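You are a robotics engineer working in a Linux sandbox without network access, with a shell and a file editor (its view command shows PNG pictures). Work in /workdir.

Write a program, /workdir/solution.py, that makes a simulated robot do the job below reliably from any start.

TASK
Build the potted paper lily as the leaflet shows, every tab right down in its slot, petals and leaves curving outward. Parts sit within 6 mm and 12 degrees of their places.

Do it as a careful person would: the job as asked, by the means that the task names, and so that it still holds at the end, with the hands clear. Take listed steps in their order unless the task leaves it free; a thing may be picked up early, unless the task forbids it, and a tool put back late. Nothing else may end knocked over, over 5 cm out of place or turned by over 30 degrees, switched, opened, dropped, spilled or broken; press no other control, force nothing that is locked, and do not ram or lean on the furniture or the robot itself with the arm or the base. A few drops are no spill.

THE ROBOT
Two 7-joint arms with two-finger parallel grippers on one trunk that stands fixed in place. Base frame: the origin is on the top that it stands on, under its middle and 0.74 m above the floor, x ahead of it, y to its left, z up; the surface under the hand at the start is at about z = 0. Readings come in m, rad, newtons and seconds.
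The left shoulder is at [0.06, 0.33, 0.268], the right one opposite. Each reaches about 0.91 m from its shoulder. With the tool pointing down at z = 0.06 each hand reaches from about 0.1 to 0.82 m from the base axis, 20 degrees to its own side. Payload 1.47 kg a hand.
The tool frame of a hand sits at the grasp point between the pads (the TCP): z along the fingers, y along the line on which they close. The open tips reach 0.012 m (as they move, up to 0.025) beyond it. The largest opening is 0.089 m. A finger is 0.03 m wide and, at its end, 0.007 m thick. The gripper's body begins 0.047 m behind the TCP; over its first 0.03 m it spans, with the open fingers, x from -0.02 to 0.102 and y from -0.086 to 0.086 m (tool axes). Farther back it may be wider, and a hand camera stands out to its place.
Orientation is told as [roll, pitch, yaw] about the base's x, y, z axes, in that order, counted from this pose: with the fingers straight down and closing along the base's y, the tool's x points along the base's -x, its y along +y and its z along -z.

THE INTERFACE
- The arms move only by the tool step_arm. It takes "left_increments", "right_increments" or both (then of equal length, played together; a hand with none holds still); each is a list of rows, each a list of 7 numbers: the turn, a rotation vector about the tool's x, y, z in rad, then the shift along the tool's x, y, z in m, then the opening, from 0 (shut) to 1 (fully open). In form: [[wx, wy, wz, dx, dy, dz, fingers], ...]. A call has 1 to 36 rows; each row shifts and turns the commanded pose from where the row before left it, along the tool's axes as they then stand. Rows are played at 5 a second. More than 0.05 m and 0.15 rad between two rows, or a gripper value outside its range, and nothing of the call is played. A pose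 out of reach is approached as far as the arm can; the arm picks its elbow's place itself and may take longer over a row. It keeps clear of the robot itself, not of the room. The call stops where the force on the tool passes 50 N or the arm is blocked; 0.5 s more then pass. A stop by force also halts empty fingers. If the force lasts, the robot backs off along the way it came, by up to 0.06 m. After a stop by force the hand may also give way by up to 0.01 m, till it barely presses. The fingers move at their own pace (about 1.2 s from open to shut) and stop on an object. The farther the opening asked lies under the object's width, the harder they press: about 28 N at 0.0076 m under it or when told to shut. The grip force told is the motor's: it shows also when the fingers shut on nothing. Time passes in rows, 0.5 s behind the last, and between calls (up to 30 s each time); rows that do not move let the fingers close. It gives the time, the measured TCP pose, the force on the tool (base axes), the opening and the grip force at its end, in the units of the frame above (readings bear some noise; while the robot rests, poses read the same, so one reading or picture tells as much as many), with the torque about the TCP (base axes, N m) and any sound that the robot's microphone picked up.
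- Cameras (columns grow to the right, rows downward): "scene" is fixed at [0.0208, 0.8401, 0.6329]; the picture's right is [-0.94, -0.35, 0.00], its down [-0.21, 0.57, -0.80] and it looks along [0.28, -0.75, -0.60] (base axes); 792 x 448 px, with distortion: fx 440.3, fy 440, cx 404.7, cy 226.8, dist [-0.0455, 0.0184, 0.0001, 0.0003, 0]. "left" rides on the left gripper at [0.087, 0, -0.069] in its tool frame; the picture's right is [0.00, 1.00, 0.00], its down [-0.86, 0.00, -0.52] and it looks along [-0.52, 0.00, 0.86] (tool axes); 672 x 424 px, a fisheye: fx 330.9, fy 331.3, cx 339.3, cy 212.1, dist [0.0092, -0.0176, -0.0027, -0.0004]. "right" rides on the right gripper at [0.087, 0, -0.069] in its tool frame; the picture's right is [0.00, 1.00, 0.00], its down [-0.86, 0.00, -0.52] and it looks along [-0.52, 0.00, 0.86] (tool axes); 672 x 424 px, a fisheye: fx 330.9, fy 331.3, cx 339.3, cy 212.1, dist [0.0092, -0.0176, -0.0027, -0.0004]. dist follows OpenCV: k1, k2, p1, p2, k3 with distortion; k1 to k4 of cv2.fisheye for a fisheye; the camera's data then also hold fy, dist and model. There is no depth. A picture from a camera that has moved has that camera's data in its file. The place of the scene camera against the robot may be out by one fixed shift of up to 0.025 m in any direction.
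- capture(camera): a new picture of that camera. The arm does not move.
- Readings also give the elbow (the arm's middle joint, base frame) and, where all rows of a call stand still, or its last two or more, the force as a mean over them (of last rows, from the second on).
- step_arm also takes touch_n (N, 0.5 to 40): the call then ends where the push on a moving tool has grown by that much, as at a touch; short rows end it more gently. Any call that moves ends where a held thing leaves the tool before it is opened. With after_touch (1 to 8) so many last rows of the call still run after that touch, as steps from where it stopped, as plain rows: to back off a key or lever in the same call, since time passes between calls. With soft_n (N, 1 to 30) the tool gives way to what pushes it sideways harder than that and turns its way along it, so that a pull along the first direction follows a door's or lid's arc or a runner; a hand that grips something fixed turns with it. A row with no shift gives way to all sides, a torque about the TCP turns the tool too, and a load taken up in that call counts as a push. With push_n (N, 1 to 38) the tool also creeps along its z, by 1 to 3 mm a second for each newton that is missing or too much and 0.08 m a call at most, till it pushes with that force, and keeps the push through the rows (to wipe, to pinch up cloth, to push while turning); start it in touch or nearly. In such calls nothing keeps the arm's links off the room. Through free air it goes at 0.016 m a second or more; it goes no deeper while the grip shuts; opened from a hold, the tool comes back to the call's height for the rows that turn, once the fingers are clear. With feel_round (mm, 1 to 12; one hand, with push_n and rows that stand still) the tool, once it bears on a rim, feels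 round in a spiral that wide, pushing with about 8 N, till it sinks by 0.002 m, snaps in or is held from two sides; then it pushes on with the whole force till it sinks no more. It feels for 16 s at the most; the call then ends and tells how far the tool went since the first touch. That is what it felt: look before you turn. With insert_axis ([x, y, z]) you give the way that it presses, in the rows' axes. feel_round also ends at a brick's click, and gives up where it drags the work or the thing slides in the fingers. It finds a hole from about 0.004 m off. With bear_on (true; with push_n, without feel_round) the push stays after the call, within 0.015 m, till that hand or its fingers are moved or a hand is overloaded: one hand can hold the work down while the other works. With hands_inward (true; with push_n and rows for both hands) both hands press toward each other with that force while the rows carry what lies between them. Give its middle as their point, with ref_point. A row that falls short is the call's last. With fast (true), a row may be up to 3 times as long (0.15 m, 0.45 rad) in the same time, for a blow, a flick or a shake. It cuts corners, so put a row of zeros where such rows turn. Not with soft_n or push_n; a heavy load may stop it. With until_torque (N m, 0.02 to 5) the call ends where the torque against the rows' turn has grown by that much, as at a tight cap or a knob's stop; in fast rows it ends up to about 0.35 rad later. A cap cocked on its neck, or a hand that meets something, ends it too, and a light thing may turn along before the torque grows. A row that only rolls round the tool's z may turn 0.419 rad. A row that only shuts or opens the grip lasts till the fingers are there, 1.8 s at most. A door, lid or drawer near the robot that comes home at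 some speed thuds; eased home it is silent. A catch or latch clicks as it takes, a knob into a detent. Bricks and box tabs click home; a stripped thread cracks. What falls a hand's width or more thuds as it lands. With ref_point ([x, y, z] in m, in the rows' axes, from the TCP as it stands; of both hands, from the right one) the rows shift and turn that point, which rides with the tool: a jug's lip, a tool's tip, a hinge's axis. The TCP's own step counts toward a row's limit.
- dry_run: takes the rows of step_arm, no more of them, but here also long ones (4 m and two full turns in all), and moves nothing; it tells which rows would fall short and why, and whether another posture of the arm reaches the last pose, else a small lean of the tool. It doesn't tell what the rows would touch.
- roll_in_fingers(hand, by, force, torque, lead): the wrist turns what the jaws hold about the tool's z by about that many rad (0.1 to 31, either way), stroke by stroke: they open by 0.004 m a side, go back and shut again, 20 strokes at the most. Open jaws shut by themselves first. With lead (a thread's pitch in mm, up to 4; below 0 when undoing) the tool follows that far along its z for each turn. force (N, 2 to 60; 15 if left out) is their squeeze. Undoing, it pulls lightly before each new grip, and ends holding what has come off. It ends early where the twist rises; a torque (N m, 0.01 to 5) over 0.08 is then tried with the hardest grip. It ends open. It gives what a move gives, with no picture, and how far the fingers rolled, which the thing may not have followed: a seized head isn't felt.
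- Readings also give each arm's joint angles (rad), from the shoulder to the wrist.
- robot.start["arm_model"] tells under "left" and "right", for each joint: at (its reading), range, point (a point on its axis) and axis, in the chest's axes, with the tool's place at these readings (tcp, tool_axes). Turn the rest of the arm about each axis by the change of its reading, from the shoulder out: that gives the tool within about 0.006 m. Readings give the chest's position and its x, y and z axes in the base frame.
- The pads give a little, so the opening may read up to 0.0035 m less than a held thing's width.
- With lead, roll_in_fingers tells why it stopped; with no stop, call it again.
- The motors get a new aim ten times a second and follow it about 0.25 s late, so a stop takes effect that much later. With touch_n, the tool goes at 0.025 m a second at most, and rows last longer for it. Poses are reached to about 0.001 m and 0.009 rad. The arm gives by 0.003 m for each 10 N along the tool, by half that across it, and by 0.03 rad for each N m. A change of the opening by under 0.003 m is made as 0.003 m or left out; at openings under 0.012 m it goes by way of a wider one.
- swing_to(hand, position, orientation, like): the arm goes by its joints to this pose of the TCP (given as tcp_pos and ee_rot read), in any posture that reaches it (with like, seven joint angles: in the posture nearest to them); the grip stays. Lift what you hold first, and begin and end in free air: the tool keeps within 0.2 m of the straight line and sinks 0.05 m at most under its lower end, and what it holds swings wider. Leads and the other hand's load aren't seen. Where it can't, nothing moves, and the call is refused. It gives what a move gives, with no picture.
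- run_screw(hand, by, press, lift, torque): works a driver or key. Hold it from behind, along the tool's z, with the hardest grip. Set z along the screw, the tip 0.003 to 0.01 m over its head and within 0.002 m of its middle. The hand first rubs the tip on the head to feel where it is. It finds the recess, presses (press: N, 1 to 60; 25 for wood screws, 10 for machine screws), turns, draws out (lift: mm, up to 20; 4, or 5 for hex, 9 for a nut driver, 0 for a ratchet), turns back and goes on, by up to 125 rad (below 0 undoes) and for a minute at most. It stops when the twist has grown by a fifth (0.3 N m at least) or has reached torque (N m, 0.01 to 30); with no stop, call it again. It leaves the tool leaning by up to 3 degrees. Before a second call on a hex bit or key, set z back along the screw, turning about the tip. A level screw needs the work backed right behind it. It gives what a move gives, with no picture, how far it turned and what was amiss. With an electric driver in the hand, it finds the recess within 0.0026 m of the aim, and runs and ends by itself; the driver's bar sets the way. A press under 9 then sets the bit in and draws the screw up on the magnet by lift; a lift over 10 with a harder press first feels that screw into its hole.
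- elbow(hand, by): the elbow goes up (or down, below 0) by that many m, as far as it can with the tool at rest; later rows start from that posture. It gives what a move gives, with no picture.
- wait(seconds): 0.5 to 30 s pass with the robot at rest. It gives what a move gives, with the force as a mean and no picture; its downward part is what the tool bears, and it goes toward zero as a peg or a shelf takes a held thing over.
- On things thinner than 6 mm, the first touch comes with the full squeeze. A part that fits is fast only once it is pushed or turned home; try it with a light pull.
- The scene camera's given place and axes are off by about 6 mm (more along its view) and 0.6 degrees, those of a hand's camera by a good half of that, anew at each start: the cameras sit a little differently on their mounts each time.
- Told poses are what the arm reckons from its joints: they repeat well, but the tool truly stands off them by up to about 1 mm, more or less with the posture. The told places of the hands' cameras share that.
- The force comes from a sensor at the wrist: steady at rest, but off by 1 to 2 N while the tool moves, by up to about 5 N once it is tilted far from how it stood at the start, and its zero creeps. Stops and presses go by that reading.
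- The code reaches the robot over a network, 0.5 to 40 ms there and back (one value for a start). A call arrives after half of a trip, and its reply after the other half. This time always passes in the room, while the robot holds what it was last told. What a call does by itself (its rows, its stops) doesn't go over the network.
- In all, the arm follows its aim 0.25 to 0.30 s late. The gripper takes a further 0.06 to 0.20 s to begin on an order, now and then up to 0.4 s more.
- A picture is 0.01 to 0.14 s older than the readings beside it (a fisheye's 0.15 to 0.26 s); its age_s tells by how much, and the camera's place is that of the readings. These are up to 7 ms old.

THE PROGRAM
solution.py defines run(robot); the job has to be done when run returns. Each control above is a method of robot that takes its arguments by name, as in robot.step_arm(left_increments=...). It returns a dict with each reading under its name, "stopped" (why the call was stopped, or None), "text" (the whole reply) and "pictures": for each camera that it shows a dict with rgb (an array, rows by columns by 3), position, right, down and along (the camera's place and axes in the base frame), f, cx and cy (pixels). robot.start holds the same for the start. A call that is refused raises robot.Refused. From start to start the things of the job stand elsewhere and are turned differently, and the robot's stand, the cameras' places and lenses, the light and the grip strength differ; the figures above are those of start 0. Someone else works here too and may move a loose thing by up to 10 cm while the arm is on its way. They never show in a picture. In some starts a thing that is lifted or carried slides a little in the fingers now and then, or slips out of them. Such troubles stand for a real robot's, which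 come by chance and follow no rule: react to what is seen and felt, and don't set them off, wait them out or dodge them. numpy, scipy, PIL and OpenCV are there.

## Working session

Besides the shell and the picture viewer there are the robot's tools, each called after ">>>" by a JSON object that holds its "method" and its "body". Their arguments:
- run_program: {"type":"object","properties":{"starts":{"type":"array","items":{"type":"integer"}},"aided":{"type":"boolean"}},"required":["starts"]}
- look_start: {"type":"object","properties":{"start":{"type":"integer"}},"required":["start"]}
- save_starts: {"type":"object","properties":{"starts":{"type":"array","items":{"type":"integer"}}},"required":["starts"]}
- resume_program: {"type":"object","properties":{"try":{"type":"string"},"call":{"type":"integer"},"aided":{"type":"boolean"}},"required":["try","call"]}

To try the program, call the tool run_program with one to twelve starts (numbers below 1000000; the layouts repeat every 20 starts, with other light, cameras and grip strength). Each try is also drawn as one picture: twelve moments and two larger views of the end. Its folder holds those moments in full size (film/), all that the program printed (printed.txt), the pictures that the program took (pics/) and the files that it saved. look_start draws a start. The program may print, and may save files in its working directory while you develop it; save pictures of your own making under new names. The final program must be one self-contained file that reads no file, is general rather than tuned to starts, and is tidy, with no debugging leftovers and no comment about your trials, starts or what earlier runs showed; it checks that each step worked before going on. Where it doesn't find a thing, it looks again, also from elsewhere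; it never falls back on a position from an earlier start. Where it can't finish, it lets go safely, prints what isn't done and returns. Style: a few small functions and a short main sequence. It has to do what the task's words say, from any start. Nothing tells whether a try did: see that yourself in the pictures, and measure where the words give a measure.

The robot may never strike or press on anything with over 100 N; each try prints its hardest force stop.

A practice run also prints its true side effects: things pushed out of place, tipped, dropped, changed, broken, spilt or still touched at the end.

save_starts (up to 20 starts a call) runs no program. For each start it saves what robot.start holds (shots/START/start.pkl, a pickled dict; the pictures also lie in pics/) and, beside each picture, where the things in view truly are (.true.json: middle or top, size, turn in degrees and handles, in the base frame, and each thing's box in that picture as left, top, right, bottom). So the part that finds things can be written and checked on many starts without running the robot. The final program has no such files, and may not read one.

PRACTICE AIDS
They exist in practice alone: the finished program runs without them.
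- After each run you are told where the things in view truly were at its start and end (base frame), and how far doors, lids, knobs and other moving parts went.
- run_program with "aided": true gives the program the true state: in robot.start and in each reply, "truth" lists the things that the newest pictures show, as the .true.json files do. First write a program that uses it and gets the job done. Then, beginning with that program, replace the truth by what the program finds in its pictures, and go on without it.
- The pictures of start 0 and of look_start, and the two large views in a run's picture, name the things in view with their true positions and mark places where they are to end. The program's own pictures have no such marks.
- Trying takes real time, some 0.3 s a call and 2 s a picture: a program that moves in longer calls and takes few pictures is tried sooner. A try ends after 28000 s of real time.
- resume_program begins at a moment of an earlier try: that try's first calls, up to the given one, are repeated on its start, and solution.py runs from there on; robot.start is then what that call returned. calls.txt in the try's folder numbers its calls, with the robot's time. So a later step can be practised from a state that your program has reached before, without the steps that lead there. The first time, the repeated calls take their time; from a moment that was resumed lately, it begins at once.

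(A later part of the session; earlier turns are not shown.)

```bash
cd /workdir && cat src/20_vision.py src/30_arm.py
```

```text
# ---------------------------------------------------------------- pictures

def colour_maps(image):
    """How surely each pixel shows a petal, green paper, the stamen, wood or the board's mat."""
    total = image.sum(2) + 4
    r, g, b = image.transpose(2, 0, 1) / total
    vivid = [(ramp(r - b, 0.2, 0.4), ramp(r - g, 0.08, 0.18), ramp((r - g) * total, 2.5, 6)),
             (ramp(g - b, 0.25, 0.4), ramp(g - r, 0.08, 0.16), ramp((g - r) * total, 1.5, 4))]
    faint = [(ramp(g - b, 0.1, 0.17), ramp(g - r, -0.04, 0), ramp(r - b, 0.04, 0.12), ramp(g - r, 0.17, 0.11)),
             (ramp(r - g, 0, 0.025), ramp(r - b, 0.05, 0.1), ramp(r - b, 0.45, 0.35), ramp(g, 0.4, 0.38)),
             (ramp(g - r, 0.05, 0.11), ramp(g - b, 0.33, 0.25), ramp(g - b, 0.02, 0.05))]
    return np.array([np.min(test, 0) for test in vivid] + [np.min(test, 0) * ramp(total, 15, 35) for test in faint])


def sample(image, pixels):
    pixels = pixels.astype(np.float32)
    return cv2.remap(image, pixels[..., 0], pixels[..., 1], cv2.INTER_LINEAR, borderMode=cv2.BORDER_REPLICATE)


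class View:
    """A fisheye picture with its camera, its colour maps and the pixels hidden by things already known."""

    def __init__(self, picture, mount):
        axes = Rotation.from_matrix(np.array([picture["right"], picture["down"], picture["along"]]).T)
        self.told = pose(picture["position"], axes.as_matrix())
        self.frame = self.told @ mount
        self.focal = np.array([picture["f"], picture["fy"]])
        self.centre = np.array([picture["cx"], picture["cy"]])
        self.lens = np.r_[picture["dist"][::-1], 1]
        self.image = cv2.GaussianBlur(picture["rgb"].astype(np.float32), (0, 0), 0.6)
        self.size = np.array(self.image.shape[1::-1])
        self.maps = colour_maps(self.image)
        self.hidden = np.zeros(self.image.shape[:2], bool)

    @property
    def eye(self):
        return self.frame[:3, 3]

    def project(self, points):
        local = (points - self.eye) @ self.frame[:3, :3]
        aside = np.hypot(local[..., 0], local[..., 1]) + 1e-12
        angle = np.arctan2(aside, local[..., 2])
        bent = np.minimum(angle, 1.3)
        return local[..., :2] * (angle * np.polyval(self.lens, bent ** 2) / aside)[..., None] * self.focal + self.centre

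    def rays(self, pixels):
        flat = (pixels - self.centre) / self.focal
        angle = radius = np.linalg.norm(flat, axis=-1, keepdims=True) + 1e-12
        for _ in range(5):
            angle = radius / np.polyval(self.lens, np.minimum(angle, 1.3) ** 2)
        return np.concatenate([flat * np.sin(angle) / radius, np.cos(angle)], -1) @ self.frame[:3, :3].T

    def at_height(self, pixels, z):
        rays = self.rays(pixels)
        return self.eye + rays * ((z - self.eye[2]) / np.minimum(rays[..., 2:], -0.01))

    def within(self, pixels, border=3):
        return ((pixels > border) & (pixels < self.size - 1 - border)).all(-1)

    def shows(self, point):
        pixel = self.project(point)
        return self.within(pixel, 15) and not self.hidden[int(pixel[1]), int(pixel[0])]

    def silhouette(self, shape, frame, scale=1):
        pixels = self.project(apply(frame, shape.vertices))
        mask = np.zeros(self.size[::-1] * scale, np.uint8)
        corners = pixels[shape.faces]
        a, b = corners[:, 1] - corners[:, 0], corners[:, 2] - corners[:, 0]
        facing = shape.faces[a[:, 0] * b[:, 1] - a[:, 1] * b[:, 0] > 1e-9]
        triangles = np.round(((pixels[facing] + 0.5) * scale - 0.5) * 16).astype(np.int32)
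        for triangle, colour in zip(triangles, shape.colours[facing[:, 0]].tolist()):
            cv2.fillConvexPoly(mask, triangle, 1 + colour, 8, 4)
        return mask, pixels, facing

    def outline(self, shape, frame, buried=-1.0):
        """Points on a shape's outline (in its own frame), their pixels, outward normals and colours."""
        mask, pixels, facing = self.silhouette(shape, frame, 3)
        edges = np.vstack([facing[:, [0, 1]], facing[:, [1, 2]], facing[:, [2, 0]]])
        edges = edges[~np.isin(edges @ (len(pixels), 1), edges @ (1, len(pixels)))]
        lengths = np.linalg.norm(pixels[edges[:, 1]] - pixels[edges[:, 0]], axis=1)
        marks = np.arange(1, lengths.sum(), max(2.5, lengths.sum() / 700))
        which = np.searchsorted(np.cumsum(lengths), marks)
        share = ((np.cumsum(lengths)[which] - marks) / lengths[which])[:, None]
        a, b = edges[which].T
        points = shape.vertices[a] * share + shape.vertices[b] * (1 - share)
        spots, normals = self.project(apply(frame, points)), unit(pixels[b] - pixels[a])[:, ::-1] * (1, -1)
        free = self.within(spots, 5) & (points[:, 2] > buried)
        for out in (0.8, 2):
            column, row = np.clip(np.round((spots + normals * out) * 3 + 1), 0, self.size * 3 - 1).astype(int).T
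            free &= (mask[row, column] == 0) | (mask[row, column] > 1) & (shape.colours[a] == ORANGE)
        return points[free], spots[free], normals[free], shape.colours[a[free]]

    def edges(self, spots, normals, colours, reach):
        """How far out along each normal that colour ends, and whether such an edge was found."""
        steps = np.arange(-reach - 3, reach + 3.1, 0.5)
        track = spots[:, None] + normals[:, None] * steps[:, None]
        inside = np.choose(colours[:, None], [sample(layer, track) for layer in self.maps[:3]])
        shades = sample(self.image, track)
        contrast = np.linalg.norm(shades[:, 8:-4] - shades[:, 4:-8], axis=2)
        light = shades.sum(2) + 1
        beyond = inside[:, 12:] * ramp(np.maximum(light[:, 10:-2], light[:, 12:]) / light[:, 2:-10], 0.55, 0.85)
        drop = np.maximum(inside[:, 1:-11], inside[:, 4:-8]) - beyond
        peaks = (contrast[:, 1:-1] >= np.maximum(contrast[:, :-2], contrast[:, 2:])) & (drop[:, 1:-1] > 0.4)
        merit = peaks * contrast[:, 1:-1] * np.exp(-(steps[7:-7] / reach) ** 2)
        rows, best = np.arange(len(spots)), merit.argmax(1)
        before, at, after = (contrast[rows, best + k] for k in range(3))
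        return steps[7 + best] + 0.25 * (before - after) / np.minimum(before - 2 * at + after, -1e-6), merit.any(1)

    def hide(self, mask):
        self.hidden |= mask > 0

    def hide_spheres(self, spheres):
        mask = np.zeros(self.hidden.shape, np.uint8)
        radii = self.focal[0] * spheres[:, 3] / np.linalg.norm(spheres[:, :3] - self.eye, axis=1)
        for pixel, radius in zip(self.project(spheres[:, :3]), radii):
            cv2.circle(mask, np.round(pixel).astype(int), int(1.15 * radius + 2), 1, -1)
        self.hide(mask & (self.maps[:3].max(0) < 0.3))

    def hide_shape(self, shape, frame):
        self.hide(cv2.dilate(self.silhouette(shape, frame)[0], np.ones((5, 5), np.uint8)))


def refine(shape, frame, views, buried=-1.0):
    """The pose near this one in which a shape's outline fits the pictures, and the share that fits in each.

    Up to the height that is buried, the shape is left out.
    """
    pivot, moved = shift(*shape.middle), np.zeros(6)
    stiffness = np.diag(np.repeat([200.0, 10.0], 3) ** 2)
    for reach in (11, 8, 7, 6, 4, 3, 2, 2):
        rows, shares = [np.zeros((0, 8))], np.zeros(len(views))
        for index, view in enumerate(views):
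            points, spots, normals, colours = view.outline(shape, frame, buried)
            if len(points) < 15:
                continue
            miss, found = view.edges(spots, normals, colours, reach + 0.5)
            shown = found | (sample(view.hidden.astype(np.float32), spots[None])[0] == 0) & (points[:, 2] > 0)
            shares[index] = (found & (np.abs(miss) < 1.3)).sum() / max(shown.sum(), 0.55 * len(points), 20)
            nudged = [view.project(apply(frame @ pivot @ nudge @ inv(pivot), points)) for nudge in twist(np.eye(6) * 1e-5)]
            slopes = ((np.array(nudged) - spots) * normals).sum(2).T / 1e-5
            rows.append(np.c_[slopes, miss, np.where(points[:, 2] < 8 * MM, 3, 1)][found])
        rows, step = np.vstack(rows), np.zeros(6)
        slopes, misses, weights = rows[:, :6], rows[:, 6], rows[:, 7]
        for _ in range(4):
            weighted = slopes.T * weights / (1 + ((misses - slopes @ step) / (0.3 * reach)) ** 2)
            step = np.linalg.solve(weighted @ slopes + stiffness, weighted @ misses - stiffness @ moved)
        frame, moved = frame @ pivot @ twist(step) @ inv(pivot), moved + step
    return frame, shares


def cover(shape, frames, views, layers):
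    """For each pose, how much more of the shape falls on its own colours than beside them."""
    total = np.zeros(len(frames))
    dots = (shape.dots - shape.middle) @ frames[:, :3, :3].swapaxes(1, 2) + frames[:, None, :3, 3]
    for view, layer in zip(views, layers):
        toward = np.einsum("nab,na->nb", frames[:, :3, :3], unit(view.eye - frames[:, :3, 3]))
        column, row = np.clip(view.project(dots) + 0.5, 0, view.size - 1).astype(int).transpose(2, 0, 1)
        total += (np.maximum(toward @ shape.normals.T, 0.05) * layer[shape.dot_colours, row, column]).sum(1)
    return total


def evidence(view, spread):
    """Maps that are positive on each colour, negative beside it and zero where nothing is seen."""
    layers = [cv2.GaussianBlur(cv2.dilate(layer * ~view.hidden, np.ones((spread, spread))), (0, 0), spread / 2)
              for layer in view.maps[:3]]
    return (np.array(layers) - 0.45) * np.pad(~view.hidden[1:-1, 1:-1], 1)


def recognise(shape, views, place, like=None, buried=-1.0):
    """Seeks the pose of a shape near a place, in any attitude or in one like the given; gives what refine gives."""
    spins = Rotation.random(2500, random_state=rng).as_rotvec() if like is None else rng.normal(0, 0.25, (2500, 3))
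    frames = shift(*place) @ twist(np.c_[rng.normal(0, 4 * MM, (2500, 3)), spins])
    frames = frames[:, None] if like is None else frames[:, None] @ pose(axes=like[:3, :3])
    for keep, size, spread in zip((60, 50, 40, 30, 20, 12, 8), (1, 0.8, 0.6, 0.45, 0.3, 0.2, 0.12), (7, 5, 5, 3, 3, 3, 1)):
        scores = cover(shape, frames.reshape(-1, 4, 4), views, [evidence(view, spread) for view in views])
        scores = scores.reshape(frames.shape[:2])
        best = np.argsort(-scores.max(1))[:keep]
        leaders = frames[best, scores.argmax(1)[best]]
        noise = rng.normal(0, size, (900 // keep, 6)) * np.repeat([6 * MM, 0.2], 3)
        frames = leaders[:, None] @ twist(np.vstack([np.zeros(6), noise]))
    distinct = [a for count, a in enumerate(leaders) if all(gap(a, b)[1] > 25 for b in leaders[:count])]
    fits = [refine(shape, frame @ shift(*-shape.middle), views, buried) for frame in distinct[:4]]
    return max(fits, key=lambda fit: fit[1].sum())


def clusters(views, colour, points):
    """Places, the likeliest first, at which all the views that see them show this colour."""
    votes = []
    for view in views:
        pixels = view.project(points)
        column, row = np.clip(pixels + 0.5, 0, view.size - 1).astype(int).T
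        layer = cv2.dilate(view.maps[colour] * ~view.hidden, np.ones((5, 5)))
        votes.append(np.where(view.within(pixels) & ~view.hidden[row, column], np.sign(layer[row, column] - 0.6), 0))
    ayes, noes = (np.array(votes) > 0).sum(0), (np.array(votes) < 0).sum(0)
    points = points[ayes >= 2 + 2 * noes]
    while len(points) > 5:
        tree = cKDTree(points)
        densest = points[tree.query_ball_point(points, 0.025, return_length=True).argmax()]
        near = np.linalg.norm(points - densest, axis=1) < 0.045
        if near.sum() < 6:
            break
        yield points[near].mean(0)
        points = points[~near]


def plan_view(view, frame, half, pitch):
    """The picture as it lies on the xy plane of a frame: its green channel, and how surely that is green paper."""
    x, y = np.meshgrid(*(np.arange(-round(h / pitch), round(h / pitch) + 1) * pitch for h in half))
    pixels = view.project(apply(frame, np.stack([x, y, 0 * x], -1)))
    return sample(view.image[..., 1], pixels), sample(view.maps[GREEN], pixels) * view.within(pixels)


def pattern(holes, half, pitch):
    """How these holes look from above: light, with the holes dark."""
    x, y = np.meshgrid(*(np.arange(-round(h / pitch), round(h / pitch) + 1) * pitch for h in half))
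    points, light = np.stack([x, y, 0 * x], -1), np.ones(x.shape)
    for frame, is_round in holes:
        local = np.abs(apply(inv(frame), points)[..., :2])
        outside = np.linalg.norm(local, axis=-1) - 3.1 * MM if is_round else (local - (2.1 * MM, 5.1 * MM)).max(-1)
        light = np.minimum(light, ramp(outside, -0.7 * MM, 0.7 * MM))
    return light.astype(np.float32)


def spot_hole(view, frame, is_round, reach):
    """Where the hole expected at this pose truly is, or None if it is not seen there."""
    pitch, half = 0.1 * MM, np.array([4.6, 4.6] if is_round else [3.6, 6.6]) * MM
    if not view.within(view.project(frame[:3, 3]), 12):
        return None
    shades = plan_view(view, frame, half + reach, pitch)[0]
    match = cv2.matchTemplate(shades, pattern([(np.eye(4), is_round)], half, pitch), cv2.TM_CCOEFF_NORMED)
    _, score, _, best = cv2.minMaxLoc(match)
    offset = (np.array(best) - (np.array(match.shape[::-1]) - 1) / 2) * pitch
    return apply(frame, np.r_[offset, 0]) if score > 0.8 and np.abs(offset).max() < reach - pitch else None


def spot_head(view, guess, half):
    """The pot's pose as the holes in its head show it, within 30 degrees of a guess; None if they are not seen."""
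    pitch, found = 0.8 * MM, []
    shades, green = plan_view(view, guess @ shift(z=HEAD_HEIGHT), half, pitch)
    green = cv2.blur(green, (41, 41))[25:-25, 25:-25]
    for angle in range(-30, 30, 5):
        holes = [(turn("z", angle) @ seat.frame, seat.kind is STAMEN) for seat in SEATS[1:]]
        match = cv2.matchTemplate(shades, pattern(holes, (0.02, 0.02), pitch), cv2.TM_CCOEFF_NORMED) * (green > 0.6)
        _, score, _, best = cv2.minMaxLoc(match)
        offset = (np.array(best) - (np.array(match.shape[::-1]) - 1) / 2) * pitch
        found.append((score, guess @ shift(*offset) @ turn("z", angle)))
    score, frame = max(found, key=lambda pair: pair[0])
    return frame if score > 0.55 else None
# ---------------------------------------------------------------- the robot's body

def beads(a, b, count, radius):
    return np.c_[np.linspace(a, b, count), np.full(count, radius)]


@functools.cache
def hand_spheres(width):
    """Spheres (x, y, z, radius) that cover a gripper and its camera, in the tool frame."""
    y, z = width / 2, finger_tip(width)
    finger = [beads((-0.0115, y + 0.0035, z - back), (0.0115, y + 0.0035, z - back), 5, 0.0036)
              for back in (0.0035, 0.009, 0.015)]
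    finger += [beads((-0.015, y + side, z), (0.015, y + side, z), 3, 0) for side in (0, 0.007)]
    finger += [beads((-0.010, y + 0.006, z - back), (0.010, y + 0.006, z - back), 3, 0.006)
               for back in (0.023, 0.033)]
    finger += [beads((x, y + 0.011, z - 0.046), (x, y + 0.030, z - 0.063), 3, 0.009) for x in (-0.008, 0.008)]
    finger += [beads((-0.007, y + 0.032, z - 0.065), (0.007, y + 0.032, z - 0.065), 2, 0.013),
               beads((0, y + 0.032, z - 0.065), (0, 0.04, -0.091), 4, 0.013)[1:]]
    finger = np.vstack(finger)
    body = [beads((0, -0.034, -0.068), (0, 0.034, -0.068), 5, 0.023),
            beads((0, -0.022, -0.092), (0, 0.022, -0.092), 3, 0.032),
            beads((0, 0, -0.12), (0, 0, -0.18), 3, 0.046),
            beads((-0.032, 0, -0.09), (-0.035, 0, -0.115), 2, 0.023),
            beads((0.04, 0, -0.115), (0.075, 0, -0.093), 3, 0.013),
            beads((0.092, 0, -0.078), (0.092, 0, -0.078), 1, 0.022)]
    return np.vstack([finger, finger * [1, -1, 1, 1]] + body)


def carried(frames, spheres):
    """The points or spheres as each of these frames carries them."""
    centres = spheres[:, :3] @ frames[..., :3, :3].swapaxes(-1, -2) + frames[..., None, :3, 3]
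    return np.concatenate([centres, np.broadcast_to(spheres, centres.shape[:-1] + spheres.shape[1:])[..., 3:]], -1)


def sphere_gap(many, others):
    """For each set of spheres, its least distance to the others."""
    flat = many.reshape(-1, 4)
    gaps = (cdist(flat[:, :3], others[:, :3]) - others[:, 3]).min(1) - flat[:, 3]
    return gaps.reshape(many.shape[:-1]).min(-1)


POLE = np.vstack([beads((0, 0, 0.02), (0, 0, 0.07), 2, 0.05), beads((0.03, 0, 0.1), (-0.1, 0, 0.1), 5, 0.04),
                  beads((-0.03, 0, 0.12), (-0.17, 0, 0.75), 16, 0.045), [(-0.15, 0, 0.85, 0.09)]])

SPARE = np.array([0.3, 0.2, 0.3, 0.1, 0.3, 0.2, 0.3])
STRAIGHT_ELBOW = 0.5


class Chain:
    """The kinematics of one arm; postures come in arrays of shape (n, 7)."""

    def __init__(self, start, hand):
        model = start["arm_model"][hand]
        chest = pose(start["chest position"], np.array(start["chest axes"]).T)
        self.zero = np.array(model["at"])
        self.low, self.high = np.array(model["range"]).T
        self.low[3] = STRAIGHT_ELBOW
        self.points = apply(chest, model["point"])
        self.axes = unit(np.array(model["axis"]) @ chest[:3, :3].T)
        tool_axes = Rotation.from_matrix(np.array(model["tool_axes"]).T).as_matrix()
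        self.tool = chest @ pose(model["tcp"], tool_axes)
        p, a = self.points, self.axes * np.sign(self.axes[0, 2])
        self.column = np.vstack([[*p[0, :2], 0, 0.068], beads(p[0] * [1, 1, 0.12], p[0] * [1, 1, 0.75], 8, 0.053)])
        shoulder, elbow, bend = p[1] + 0.07 * a[1], p[3] - 0.07 * a[3], p[4] - 0.255 * a[4]
        upper = [beads(p[1] - 0.015 * a[1], p[2] - 0.04 * a[2], 5, 0.056), beads(shoulder, shoulder + 0.115 * a[2], 3, 0.058)]
        fore = [beads(p[3] + 0.015 * a[3], p[3] - 0.015 * a[3], 2, 0.054), beads(elbow, bend - 0.07 * a[3], 3, 0.06),
                beads(bend, bend + 0.11 * a[4], 3, 0.052)]
        neck = beads(p[5] - 0.04 * a[5] - 0.1 * a[4], p[5] - 0.07 * a[5], 3, 0.048)
        wrist = [beads(p[5] - 0.025 * a[5], p[5] + 0.02 * a[5], 2, 0.048),
                 beads(*apply(self.tool, [(0, 0, -0.21), (0, 0, -0.26)]), 2, 0.046)]
        self.links = {1: np.vstack(upper), 3: np.vstack(fore), 4: neck, 5: np.vstack(wrist)}

    def motions(self, q):
        """How each link has moved from where the model tells it."""
        spins = Rotation.from_rotvec(((q - self.zero)[..., None] * self.axes).reshape(-1, 3)).as_matrix()
        steps = np.tile(np.eye(4), (len(q), 7, 1, 1))
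        steps[..., :3, :3] = spins.reshape(-1, 7, 3, 3)
        steps[..., :3, 3] = self.points - (steps[..., :3, :3] @ self.points[..., None])[..., 0]
        for joint in range(1, 7):
            steps[:, joint] = steps[:, joint - 1] @ steps[:, joint]
        return steps

    def tool_pose(self, q):
        return self.motions(np.atleast_2d(q))[:, 6] @ self.tool

    def spheres(self, q):
        motions = self.motions(q)
        return np.concatenate([carried(motions[:, joint], spheres) for joint, spheres in self.links.items()], 1)

    def strain(self, q):
        """How awkward postures are (a leaning elbow, a flipped wrist, joints near their ends), and the slope of that."""
        over = q - np.clip(q, self.low + 2 * SPARE, self.high - 2 * SPARE)
        weights = np.array([0.15, 0.15, 0.5, 0, 0.05, 0, 0])
        folded = 5 * np.maximum(q[..., 3] - 2.5, 0) ** 2 + 3 * ramp(q[..., 5], 0.5, 0.1)
        return (weights * q ** 2 + 12 * over ** 2).sum(-1) + folded, weights * q + 12 * over

    def solve(self, targets, q, relax=0.25, rounds=45):
        """Postures, sought from q on, that put the tool at the targets, and which of them do."""
        q = np.array(q, float)
        for count in range(rounds):
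            motions = self.motions(q)
            tool = motions[:, 6] @ self.tool
            miss = np.c_[targets[:, :3, 3] - tool[:, :3, 3],
                         0.3 * Rotation.from_matrix(targets[:, :3, :3] @ tool[:, :3, :3].swapaxes(1, 2)).as_rotvec()]
            axes = (motions[..., :3, :3] @ self.axes[..., None])[..., 0]
            points = (motions[..., :3, :3] @ self.points[..., None])[..., 0] + motions[..., :3, 3]
            slopes = np.concatenate([np.cross(axes, tool[:, None, :3, 3] - points), 0.3 * axes], 2)
            ease = -np.clip(relax * self.strain(q)[1], -0.2, 0.2) * (count < rounds - 6)
            wanted = miss - np.einsum("nji,nj->ni", slopes, ease)
            damping = (0.05 * (miss ** 2).sum(1) + 1e-5)[:, None, None] * np.eye(6)
            step = ease + (slopes @ np.linalg.solve(slopes.swapaxes(1, 2) @ slopes + damping, wanted[..., None]))[..., 0]
            q += step / np.maximum(1, np.abs(step).max(1, keepdims=True) / 0.6)
            q = (q + np.pi) % (2 * np.pi) - np.pi
        return q, np.linalg.norm(miss, axis=1) < 0.3 * MM
```

```bash
cd /workdir && cat src/40_motion.py
```

```text
# ---------------------------------------------------------------- moving among things

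def box(centre, half):
    return shift(*centre), np.array(half)


BOARD = [box((0.045, 0, 0), (0.15, 0.37, 0.008)),
         *(box((-0.055, y, 0), (0.015, 0.095, 0.024)) for y in (0.23, -0.23)),
         *(box((0.095, y, 0), (0.02, 0.02, 0.024)) for y in (0.17, -0.15))]
OUT_OF_BOUNDS = [(shift(0.222, -0.02) @ turn("y", 24) @ shift(0.15, 0, 0.145), np.array([0.15, 0.3, 0.15])),
                 box((0.92, 0, 0), (0.5, 2, 2)), box((0, -1.205, 0), (2, 0.5, 2))]
HEAD = rod((71, 95, 104, 121), (8, 8, 26, 26), GREEN)
POT = Shape([rod((9, 56, 56, 71), (42, 53, 56, 56), ORANGE, sides=24), HEAD])


@dataclass(eq=False)
class Part:
    kind: Kind
    frame: np.ndarray
    seat: Seat = None
    lost: bool = False
    snags: list = field(default_factory=list)

    @property
    def middle(self):
        return apply(self.frame, self.kind.shape.middle)


class Room:
    """What is known of the table: the board, the pot, the parts, and the space to stay out of.

    While the parts are not known, all that is lower than the floor is taken to be in the way.
    """

    def __init__(self):
        self.site = self.board = self.pot = None
        self.parts = []
        self.floor = 0.1

    @property
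    def head(self):
        return apply(self.pot, (0, 0, HEAD_HEIGHT))

    def move_pot(self, pot):
        for part in self.parts:
            part.frame = pot @ inv(self.pot) @ part.frame if part.seat else part.frame
        self.pot = pot

    def distance(self, points, ignore=None):
        """How far points are from everything but one part."""
        flat = x, y, z = np.vstack([*points.reshape(-1, 3).T])
        if self.board is None:
            return np.min([z - 0.16, np.maximum(z - 0.27, 0.52 - x), 0.68 - x, 0.5 + y], 0).reshape(points.shape[:-1])
        boxes = [(inv(base @ frame), half) for base, things in ((self.board, BOARD), (self.site, OUT_OF_BOUNDS))
                 for frame, half in things]
        beyond = [np.abs(into[:3, :3] @ flat + into[:3, 3:]) - half[:, None] for into, half in boxes]
        radial = np.hypot(x - self.pot[0, 3], y - self.pot[1, 3])
        beyond += [np.array([radial - radius, np.abs(z - height) - half])
                   for radius, height, half in ((0.056, 0, 0.071), (0.009, 0.09, 0.02), (0.026, 0.108, 0.013))]
        gaps = np.min([z, *(np.linalg.norm(np.maximum(b, 0), axis=0) + np.minimum(b.max(0), 0) for b in beyond)], 0)
        for part in self.parts:
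            near = np.linalg.norm(flat - part.middle[:, None], axis=0) < np.minimum(gaps, 0.09) + 0.065
            if part is not ignore and near.any():
                gaps[near] = np.minimum(gaps[near], part.kind.shape.tree.query(apply(inv(part.frame), flat.T[near]))[0])
        return gaps.reshape(points.shape[:-1])

    def clearance(self, spheres, ignore=None):
        gaps = np.minimum(self.distance(spheres[..., :3], ignore), spheres[..., 2] - self.floor)
        return (gaps - spheres[..., 3]).min(-1)


REACH = np.array([0.5, 0.5, 0.35, 0.4, 0.25, 0.3, 0.12])
CARRY_SPACE = box((-0.04, 0, 0), (0.17, 0.45, 0.38))
ELBOW_BACK, ARM_BERTH = -0.125, 0.014
MARGINS = np.array([(25, 40, 20, 0), (25, 40, 20, -100), (25, 40, 20, -np.inf), (14, 22, 8, -np.inf),
                    (7, 11, -np.inf, -np.inf), (7, 2, -np.inf, -np.inf)]) * MM


@dataclass
class Plan:
    """The posture from which an arm follows one of the lines offered to it."""
    cost: float
    index: int
    posture: np.ndarray
    line: np.ndarray


class Arm:
    """One arm with its gripper, its camera and the part that it holds."""

    def __init__(self, robot, readings, room, hand):
        self.robot, self.readings, self.room, self.hand = robot, readings, room, hand
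        self.chain = Chain(robot.start, hand)
        self.side = 1 if hand == "left" else -1
        self.aim, self.opening, self.rest = self.tool, self.width, self.posture
        self.mount, self.shunned, self.trail = np.eye(4), np.zeros((0, 7)), []
        self.other = self.load = self.hold = self.grip = None

    def read(self, name):
        return np.array(self.readings[f"{self.hand}_{name}"])

    @property
    def width(self):
        return float(self.read("width"))

    @property
    def posture(self):
        return self.read("joint angles")

    @property
    def tool(self):
        return pose(self.read("tcp_pos"), Rotation.from_euler("xyz", self.read("ee_rot")).as_matrix()) @ DOWN

    def call(self, control, **arguments):
        try:
            reply = getattr(self.robot, control)(**arguments)
        except self.robot.Refused as refusal:
            raise Refusal(f"{control} was refused: {refusal}") from refusal
        self.readings.update(reply)
        if self.load:
            self.load.frame = self.tool @ self.hold
        if reply.get("stopped"):
            self.aim = self.tool
            raise Setback(f"the {self.hand} arm {reply['stopped']}")
        if "short by" in reply.get("text", ""):
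            self.aim = self.tool
            raise Refusal(f"the {self.hand} arm fell short")
        return reply

    def load_shape(self, sway=0.0):
        """Spheres in the tool frame over the held part, which may have swayed by so many radians."""
        cloud = apply(self.hold, self.load.kind.shape.cloud[::5]) if self.load else np.zeros((0, 3))
        return np.c_[cloud, MM + sway * np.linalg.norm(cloud, axis=1)]

    def hand_shape(self):
        return np.vstack([self.load_shape(), hand_spheres(max(self.opening, self.width))])

    def body(self, posture, hand=None):
        posture = posture[None]
        hand = carried(self.chain.tool_pose(posture), self.hand_shape() if hand is None else hand)
        return np.vstack([self.chain.column, self.chain.spheres(posture)[0], hand[0]])

    def clearance(self, postures, hand, beside, ignore=None):
        """The least gaps in each posture: to the room, and to the robot's body with the spheres beside it."""
        beside, column = (spheres + (spheres[:, 3:] > 0.04) * (0, 0, 0, ARM_BERTH) for spheres in (beside, self.chain.column))
        links, hand = self.chain.spheres(postures), carried(self.chain.tool_pose(postures), hand)
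        outer = np.concatenate([links[:, 8:], hand], 1)
        folds = [np.linalg.norm(a[:, :, None, :3] - b[:, None, :, :3], axis=-1) - a[:, :, None, 3] - b[:, None, :, 3]
                 for a, b in ((outer[:, 8:], links[:, :8]), (hand[:, -1:], links[:, 8:19]))]
        to_room = np.minimum(self.room.clearance(hand, ignore), self.room.clearance(links) - 0.012)
        to_body = np.min([sphere_gap(outer, np.vstack([POLE, beside, column])),
                          sphere_gap(links[:, :8], np.vstack([POLE, beside])), links[:, 9, 0] - ELBOW_BACK,
                          *(fold.min((1, 2)) for fold in folds)], 0)
        return np.c_[to_room, to_body]

    def seeds(self, targets, count):
        """Postures from which to seek each target: the present one and others at random."""
        way = targets[:, :2, 3] - 0.2 * targets[:, :2, 2] - self.chain.points[0, :2]
        seeds = rng.normal((0, -0.2, 0, 1.8, 0, 1.1, 0), (0.3, 0.3, 0.4, 0.4, 1.2, 0.4, 1.7), (len(targets), count, 7))
        seeds[:, 1::4, 3:6] += (0.9, np.pi, -1.6)
        seeds[..., 0] -= np.arctan2(way[:, 1], way[:, 0])[:, None]
        seeds[:, 0] = self.posture
        return seeds.reshape(-1, 7)

    def plan(self, lines, hand=None, costs=0.0, ignore=None, beside=None, margin=MM):
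        """The best way to follow one of these lines of tool poses, or None. Hands may differ from line to line."""
        lines = np.array(lines).reshape(len(lines), -1, 4, 4)
        hand = self.hand_shape() if hand is None else np.array(hand)
        hands = np.broadcast_to(hand, (len(lines), *hand.shape[-2:]))
        beside = self.other.body(self.other.rest, hand_spheres(0.06)) if beside is None else beside
        spheres = np.array([carried(*pair) for pair in zip(lines, hands)])
        gaps = self.room.clearance(np.concatenate([spheres, (spheres[:, 1:] + spheres[:, :-1]) / 2], 1), ignore)
        costs = costs + 0.003 / np.maximum(gaps.min(1), 1e-4)
        fit = np.flatnonzero((gaps.min(1) > margin) & (gaps[:, 0] > 5 * MM))
        fit = fit[sphere_gap(spheres[fit, -1], np.vstack([POLE, beside, self.chain.column])) > 0.01]
        fit = fit[np.argsort(costs[fit])]
        best = None
        for batch in np.array_split(fit, range(40, len(fit), 40))[:6] if len(fit) else []:
            if best and best.cost < costs[batch[0]] + 2.5:
                break
            count = max(8, 60 // len(batch))
            chosen = np.repeat(batch, count)
            q, good = self.chain.solve(lines[chosen, 0], self.seeds(lines[batch, 0], count))
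            track = [q]
            for step in range(1, lines.shape[1]):
                q, reached = self.chain.solve(lines[chosen, step], q, 0, 6)
                good &= reached & (np.abs(q - track[-1]).max(1) < 0.5)
                track.append(q)
            track = np.stack(track, 1)
            good &= (np.minimum(track - self.chain.low, self.chain.high - track) > SPARE).all((1, 2))
            total = costs[chosen] + self.chain.strain(track)[0].max(1) + 0.03 * ((track[:, 0] - self.posture) ** 2).sum(1)
            total += 8 * (cdist(track[:, 0], self.shunned) < 0.5).sum(1)
            for k in np.flatnonzero(good)[np.argsort(total[good])][:60]:
                if best and best.cost < total[k]:
                    break
                gaps = self.clearance(track[k], hands[chosen[k]], beside, ignore).min(0)
                cost = total[k] + 8 * ramp(gaps[1], 0.03, 0)
                if (gaps > (margin, 3 * MM)).all() and (best is None or cost < best.cost):
                    best = Plan(cost, chosen[k], track[k, 0], lines[chosen[k]])
        return best

    def stray(self, posture):
        """A posture near this one, likely with the tool higher up, or one on the way to the arm's rest."""
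        if rng.random() < 0.35:
            posture = posture + rng.random() * (self.rest - posture) + rng.normal(0, 0.3, 7)
        else:
            tool, size = self.chain.tool_pose(posture), rng.uniform(0.01, 0.1)
            target = shift(*rng.normal((0, 0, size), 0.7 * size)) @ tool @ shift(z=-0.4 * size)
            posture = self.chain.solve(target, posture[None], 0, 4)[0][0]
        return np.clip(posture, self.chain.low + 0.08, self.chain.high - 0.08)

    def route(self, goal, detour):
        """Postures by way of which the arm gets to the goal in straight moves of its joints.

        Two trees of paths grow toward each other; the first one begins along the way by which the arm came.
        The margins shrink until a way is found. A part is carried low over the middle of the table, if that can be
        done, so that it stays in reach should it slip.
        """
        hand, beside = self.hand_shape(), self.other.body(self.other.posture)

        def gaps(postures):
            """The gaps of the arm to the room and the body, of a swaying part to the room, and to the carry space's rim."""
            tools, loaded = self.chain.tool_pose(postures), np.ones((len(postures), 2))
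            if self.load:
                local = apply(inv(self.room.site @ CARRY_SPACE[0]), tools[:, :3, 3])
                loaded = np.c_[self.room.clearance(carried(tools, self.load_shape(0.25)), self.load),
                               (CARRY_SPACE[1] - np.abs(local)).min(1)]
            return np.c_[self.clearance(postures, hand, beside, self.load), loaded]

        ends = np.array([self.posture, goal])
        at_ends = gaps(ends)
        if at_ends[1, 1] < 0:
            raise Setback(f"the {self.other.hand} arm is in the way")

        def advance(a, b):
            """The last free posture on the way from a to b, or None. Near the ends, smaller gaps will do."""
            postures = np.linspace(a, b, int(np.linalg.norm((a - b) * REACH) / 0.012) + 3)[1:]
            wanted = (at_ends - 0.3 * np.abs(at_ends) - MM + 1.5 * margins[0] * cdist(postures, ends)[..., None]).min(1)
            free = (gaps(postures) > np.minimum(wanted, margins)).all(1)
            return b if free.all() else postures[free.argmin() // 2] if free[:2].all() else None

        def grow(tree, target):
            """Extends the nearest path of a tree toward the target, and gives the new path or None."""
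            path = min(tree, key=lambda path: np.linalg.norm((path[-1] - target) * REACH))
            reached = advance(path[-1], target)
            tree += [] if reached is None else [path + [reached]]
            return None if reached is None else tree[-1]

        for margins in MARGINS:
            if not detour and advance(ends[0], goal) is goal:
                return [goal]
            trees = [[[end]] for end in ends]
            for earlier in self.trail[:-5:-1]:
                grow(trees[0], earlier)
            for count in range(150):
                tree, opposite = trees[count % 2], trees[1 - count % 2]
                first = grow(tree, self.stray(tree[rng.integers(len(tree))][-1]))
                second = first and grow(opposite, first[-1])
                if second and second[-1] is first[-1]:
                    path = (first + second[-2::-1])[::-1 if count % 2 else 1]
                    way = [0]
                    while way[-1] < len(path) - 1:
                        way.append(next(k for k in range(len(path) - 1 - (len(way) == 1), way[-1], -1)
                                        if k == way[-1] + 1 or advance(path[way[-1]], path[k]) is path[k]))
                    return [path[k] for k in way[1:]]
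        raise Setback(f"the {self.hand} arm finds no free way")

    def swing(self, goal, target=None):
        """Goes to a posture through free air, in hops so short that the robot takes the way that was checked."""
        for detour in range(4):
            with contextlib.suppress(Refusal):
                for via in self.route(goal, detour):
                    count = int(np.abs((via - self.posture) * (1, 1, 1, 1, 0.7, 0.7, 0.35)).max() / 0.9) + 1
                    for posture in np.linspace(self.posture, via, count + 1)[1:]:
                        self.hop(posture, target if np.allclose(posture, goal) else None)
                return
        self.shun(goal)
        raise Setback(f"the {self.hand} arm is refused every way")

    def shun(self, posture):
        """Makes plans avoid a posture that has not worked."""
        self.shunned = np.vstack([self.shunned, posture])

    def hop(self, posture, target=None, halvings=2):
        """One straight move of the joints. If the robot refuses it, it is made in halves, and at last in rows."""
        target = self.chain.tool_pose(posture)[0] if target is None else target
        angles = Rotation.from_matrix((target @ inv(DOWN))[:3, :3]).as_euler("xyz")
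        try:
            self.call("swing_to", hand=self.hand, position=target[:3, 3].tolist(), orientation=angles.tolist(),
                      like=posture.tolist())
        except Refusal:
            if halvings:
                self.hop((self.posture + posture) / 2, None, halvings - 1)
                self.hop(posture, target, halvings - 1)
            else:
                self.slide(target, touch_n=10)
        self.aim = target
        self.trail.append(self.posture)
        if np.abs(posture - self.posture).max() > 0.5 or gap(self.tool, target)[0] > 0.01:
            self.aim = self.tool
            raise Refusal(f"the {self.hand} arm went astray")

    def go(self, plan):
        if plan is None:
            raise Setback(f"the {self.hand} arm cannot get there")
        self.swing(plan.posture, plan.line[0])

    def slide(self, target, pace=0.012, still=0, **guard):
        """Moves the tool in a straight line, by this much a row."""
        shifted, turned = target[:3, 3] - self.aim[:3, 3], untwist(inv(self.aim) @ target)[3:]
        count = int(np.clip(max(np.linalg.norm(shifted) / pace, np.linalg.norm(turned) / 0.08) + 1, 1, 32))
        axes = (self.aim @ twist(np.outer(np.arange(count) / count, np.r_[0, 0, 0, turned])))[:, :3, :3]
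        rows = [[*turned / count, *shifted @ a / count] for a in axes] + [[0] * 6] * still
        self.aim = target
        self.play(rows, **guard)

    def play(self, rows, **guard):
        rows = [[*map(float, row), float(min(1, self.opening / 0.089))] for row in rows]
        self.call("step_arm", **{f"{self.hand}_increments": rows}, **guard)

    def jaws(self, width):
        self.opening = width
        self.play([[0] * 6])

    def park(self):
        if np.abs(self.posture - self.rest).max() > 0.1:
            self.swing(self.rest)

    def snap(self):
        """A picture, with the robot's own body marked as hiding what lies behind it."""
        self.call("wait", seconds=0.5)
        view = View(self.call("capture", camera=self.hand)["pictures"][self.hand], self.mount)
        own = carried(self.tool, hand_spheres(self.width))[:-7]
        view.hide_spheres(np.vstack([own, self.chain.column, POLE[:10],
                                     self.other.body(self.other.posture, hand_spheres(self.other.width))]))
        return view

    def stereo(self):
        """A picture from here, and another from a little aside if there is room for that."""
        views, here = [self.snap()], self.aim
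        targets = here @ np.array([shift(0, 0.03, -0.012), shift(0, -0.03, -0.012), shift(-0.02, 0, -0.025), shift(z=-0.03)])
        postures, reached = self.chain.solve(targets, np.tile(self.posture, (len(targets), 1)), 0, 8)
        gaps = self.clearance(postures, self.hand_shape(), self.other.body(self.other.posture)).min(1)
        for target in targets[reached & (gaps > 0.012) & (np.abs(postures - self.posture).max(1) < 0.25)][:1]:
            with contextlib.suppress(Refusal):
                self.slide(target)
            views.append(self.snap())
            self.slide(here)
        return views


def sight(target, azimuth, elevation, distance, roll=0):
    """The tool pose from which the hand's camera looks at a point, the fingers above it if it is not rolled."""
    eye = shift(*target) @ turn("z", azimuth) @ turn("y", -elevation) @ shift(distance)
    return eye @ turn("y", -90) @ turn("z", roll - 90) @ inv(CAMERA)
```

```bash
cd /workdir && cat src/50_survey.py
```

```text
# ---------------------------------------------------------------- finding things

def look(arm, targets, azimuths, elevations, distance, rolls=(0, 60, -60, 120, -120, 180), beside=None):
    """A picture from the handiest of these viewpoints."""
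    poses = [sight(*way, distance, roll) for *way, roll in itertools.product(targets, azimuths, elevations, rolls)]
    arm.go(arm.plan(poses, beside=beside, margin=0.015))
    return arm.snap()


def take_turn(arm):
    arm.other.park()
    return arm


def first_sight(arms):
    """The pot's pose but for sixths of a turn, and the view that showed it."""
    for x, y in ((0.28, 0.2), (0.33, 0.12), (0.25, 0.32), (0.3, 0.03)):
        for arm in arms:
            with contextlib.suppress(Setback):
                view = look(arm, [(x, arm.side * y, 0)], [180], [90], 0.46, (0, 180), arm.other.body(arm.other.posture))
                head = spot_head(view, shift(0.3, arm.side * y), (0.22, 0.45))
                if head is not None:
                    return head, view
    raise Setback("the pot is not to be seen")


def fit_board(views, guess):
    """The board's pose, by its wooden racks and the rim of its mat."""
    square = np.stack(np.meshgrid(np.linspace(-1, 1, 5), np.linspace(-1, 1, 21), 1), -1).reshape(-1, 3)
    wood = np.vstack([apply(frame, square * half * (0.9, 0.95, 1)) for frame, half in BOARD[1:]])
    rim, (frame, half) = square[np.abs(square[:, :2]).max(1) == 1], BOARD[0]
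    tests = [(wood, WOOD, 1), *((apply(frame, rim * (half + (out, out, 0))), MAT, -np.sign(out)) for out in (-0.006, 0.006))]
    for size in (0.05, 0.02, 0.006, 0.002):
        frames = guess @ twist(np.vstack([np.zeros(6), rng.normal(0, size, (400, 6)) * (1, 1, 0, 0, 0, 2)]))
        scores = 0
        for view, (points, colour, sign) in itertools.product(views, tests):
            pixels = view.project(carried(frames, points))
            scores += sign * (sample(cv2.GaussianBlur(view.maps[colour], (0, 0), 1 + 150 * size), pixels)
                              * view.within(pixels)).mean(1)
        guess = frames[scores.argmax()]
    return guess


def calibrate(arm, views, pot):
    """Finds how the camera sits on its mount from views of the holes in the head; gives the pot's pose."""
    sightings = []
    for view in views:
        head = spot_head(view, pot, (0.04, 0.04))
        if head is not None:
            holes = [(seat, spot_hole(view, head @ seat.frame, seat.kind is STAMEN, 2.5 * MM)) for seat in SEATS[1:]]
            sightings += [(view, seat.frame[:3, 3], view.project(hole)) for seat, hole in holes if hole is not None]
    if len({id(view) for view, _, _ in sightings}) < 3:
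        raise Setback("the head of the pot is not seen well enough")

    def misses(x):
        for view in views:
            view.frame = view.told @ twist(x[:6])
        placed = pot @ twist([x[6], x[7], x[8], 0, 0, x[9]])
        return np.concatenate([view.project(apply(placed, point)) - pixel for view, point, pixel in sightings]
                              + [x / (0.004, 0.004, 0.004, 0.006, 0.006, 0.006, 1, 1, 0.0005, 10)])

    x = least_squares(misses, np.zeros(10), x_scale=MM).x
    misses(x)
    arm.mount = twist(x[:6])
    return pot @ twist([x[6], x[7], 0, 0, 0, x[9]])


def face_soil_slot(pot, views):
    """The pot's pose, turned by that sixth which points its x at the slot in the soil."""
    turns = [pot @ turn("z", angle) for angle in range(0, 360, 60)]
    votes = [sum(spot_hole(view, frame @ SEATS[0].frame, False, 2.5 * MM) is not None for view in views) for frame in turns]
    if max(votes) == 0:
        raise Setback("the slot in the soil is not to be seen")
    return turns[np.argmax(votes)]


def overview(arm, room, x=0.0):
    """Pictures from high over this arm's half of the table."""
    views = []
    for offsets in ((0.42, 0.36, 0.3), (0.14, 0.18, 0.22)):
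        for offset in offsets:
            with contextlib.suppress(Setback):
                target = (0.24 + x, room.board[1, 3] + arm.side * offset, 0)
                views.append(look(arm, [target], [180], [90], 0.42, (0, 180, 30, -30, 150, -150)))
                break
    return views


def find_rest(arm):
    """A posture in which the arm is as far out of the other's way as the room allows."""
    places = np.array(list(itertools.product((0.24, 0.33), np.arange(0.62, 0.25, -0.06), range(90, 271, 45))))
    poses = [shift(x, arm.side * y, 0.38) @ turn("z", angle) @ DOWN for x, y, angle in places]
    for margin in (0.03, 0.02, 0.01):
        plan = arm.plan(poses, costs=places[:, :2] @ (5, -20), beside=arm.other.chain.column, margin=margin)
        if plan:
            return plan.posture
    raise Setback(f"the {arm.hand} arm has no room to stand aside")


def get_bearings(arms, room):
    """Finds the pot and the board, calibrates both cameras on the pot, and gives the views taken."""
    room.pot, view = first_sight(arms)
    room.site = room.board = fit_board([view], shift(*room.pot[:3, 3]))
    for arm in arms:
        arm.rest = find_rest(arm)
    views, pots = [], []
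    for arm in arms:
        own = overview(take_turn(arm), room)
        for azimuth, distance in ((0, 0.15), (90, 0.2), (180, 0.15), (270, 0.2)):
            with contextlib.suppress(Setback):
                own.append(look(arm, [room.head], np.add(azimuth, (-25, 0, 25)), (55, 65), distance, (0, 20, -20)))
        pots.append(calibrate(arm, own, room.pot))
        views += own
    room.pot = face_soil_slot(pots[0] @ twist(untwist(inv(pots[0]) @ pots[1]) / 2), views)
    room.site = room.board = fit_board(views, room.board)
    return views


def follow_board(room, views):
    """If the board has been moved, takes the pot to have gone along."""
    board = fit_board(views, room.board)
    if np.greater(gap(board, room.board), (0.01, 2)).any():
        room.move_pot(board @ inv(room.board) @ room.pot)
        room.board = board


def spot_flower(room, views):
    """The pot's pose as the outline of the parts in it shows it, or None."""
    seated = [(inv(room.pot) @ part.frame, part.kind.shape) for part in room.parts if part.seat]
    flower = Shape([HEAD] + [(apply(frame, shape.vertices), shape.faces, shape.colours) for frame, shape in seated])
    pot = room.pot
    for size, spread in ((0.04, 15), (0.015, 9), (0.005, 5), (0.002, 3)):
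        frames = pot @ twist(np.vstack([np.zeros(6), rng.normal(0, size, (3000, 6)) * (1, 1, 0, 0, 0, 6)]))
        layers = [evidence(view, spread) for view in views]
        pot = frames[cover(flower, frames @ shift(*flower.middle), views, layers).argmax()]
    pot, shares = refine(flower, pot, views)
    return shift(*apply(pot, (0, 0, HEAD_HEIGHT))[:2]) @ turn("z", heading(pot)) if merit(shares) > 0.5 else None


def follow_pot(room, views):
    """Sets the pot's pose anew if the pictures show that it has been moved."""
    views = nearest_views(views, room.head)
    if any(part.seat and part.kind is STAMEN for part in room.parts):
        pots, least = [spot_flower(room, views)], (3 * MM, 3)
    else:
        pots, least = [spot_head(view, room.pot, (0.14, 0.14)) for view in views], (4 * MM, 6)
    pots = [pot for pot in pots if pot is not None]
    if pots and all(np.greater(gap(pot, room.pot), least).any() for pot in pots):
        room.move_pot(pots[0])


def hide_known(room, views, ignore=None):
    for view in views:
        view.hide_shape(POT, room.pot)
        for part in room.parts:
            if part is not ignore:
                view.hide_shape(part.kind.shape, part.frame)


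def merit(shares):
    """How well a shape fits the best two views; others may show it hidden by things not yet known."""
    return np.sort(shares)[-2:].mean() if len(shares) else 0


def best_fit(trials, least):
    """The pose from the first of these fits that is good, else from the best one; None if that is poor, too."""
    fits = []
    for trial in trials:
        frame, shares = trial()
        fits.append((merit(shares), frame))
        if merit(shares) > 0.88:
            break
    score, frame = max(fits, key=lambda fit: fit[0])
    return frame if score > least else None


def refit(room, part, views, buried=-1.0, least=0.52):
    """Sets a part's pose by pictures that should show it about where it is thought to be."""
    hide_known(room, views, part)
    search = functools.partial(recognise, part.kind.shape, views, part.middle, part.frame, buried)
    frame = best_fit([functools.partial(refine, part.kind.shape, part.frame, views, buried), search, search], least)
    part.lost = frame is None
    if part.lost:
        raise Setback(f"the {part.kind.name} is not where it should be")
    part.frame = frame


def nearest_views(views, place):
    return sorted((view for view in views if view.shows(place)), key=lambda view: np.linalg.norm(view.eye - place))[:4]


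def identify(room, kind, views, place):
    """The part that two or more views show near a place, resting on something; or None."""
    views = nearest_views(views, place)
    frame = best_fit([functools.partial(recognise, kind.shape, views, place)] * 3, 0.64) if len(views) > 1 else None
    if frame is None:
        return None
    gaps = room.distance(apply(frame, kind.shape.cloud))
    return Part(kind, frame) if gaps.min() < 0.012 and gaps[kind.shape.cloud[:, 2] > 0].min() > -0.01 else None


def still_there(part, views):
    """Tells if a part is where it was last seen, as far as these views show."""
    views = nearest_views(views, part.middle)
    frame, shares = refine(part.kind.shape, part.frame, views)
    fits = merit(shares) > 0.7 and np.less(gap(frame, part.frame), (6 * MM, 8)).all()
    return not part.lost and (fits or len(views) < 2)


def find_parts(room, views):
    """Adds the parts that these views show and that are not yet known; gives places that deserve a closer look."""
    hide_known(room, views)
    grid = apply(room.site, np.mgrid[-0.37:0.22:0.008, -0.7:0.68:0.008, 0.006:0.2:0.008].reshape(3, -1).T)
    grid = grid[(grid[:, 2] < 0.1) | (np.linalg.norm(grid[:, :2] - room.pot[:2, 3], axis=1) < 0.11)]
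    unclear = []
    for kind in (STAMEN, SPRAY, PETAL):
        failed = [np.full(3, np.inf)]
        while len(failed) < 8 and sum(part.kind is kind for part in room.parts) < sum(s.kind is kind for s in SEATS):
            place = next((p for p in clusters(views, kind.colour, grid) if cdist([p], failed).min() > 0.02), None)
            if place is None:
                unclear += failed[1:]
                break
            part = identify(room, kind, views, place)
            if part is None:
                failed.append(place)
                continue
            room.parts.append(part)
            for view in views:
                view.hide_shape(kind.shape, part.frame)
        else:
            unclear += failed[1:] * (len(failed) == 8)
    return unclear


def survey(arms, room, views=()):
    """Looks anew for the parts that are not in the pot, from ever more places while some are missing."""
    room.floor = 0.1
    views = list(views) or [view for arm in arms for view in overview(take_turn(arm), room, rng.uniform(-0.05, 0.05))]
    follow_board(room, views)
    follow_pot(room, views)
    room.parts = [part for part in room.parts if part.seat or still_there(part, views)]
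    unclear = find_parts(room, views)
    for x in (-0.1, 0.1):
        if len(room.parts) == len(SEATS):
            break
        for arm in arms:
            views += overview(take_turn(arm), room, x)
            for place in [place for place in unclear if place[1] * arm.side > 0][:3]:
                with contextlib.suppress(Setback):
                    views.append(look(arm, [place], range(0, 360, 60), (60, 75), 0.27))
        unclear = find_parts(room, views)
    room.floor = 0
```

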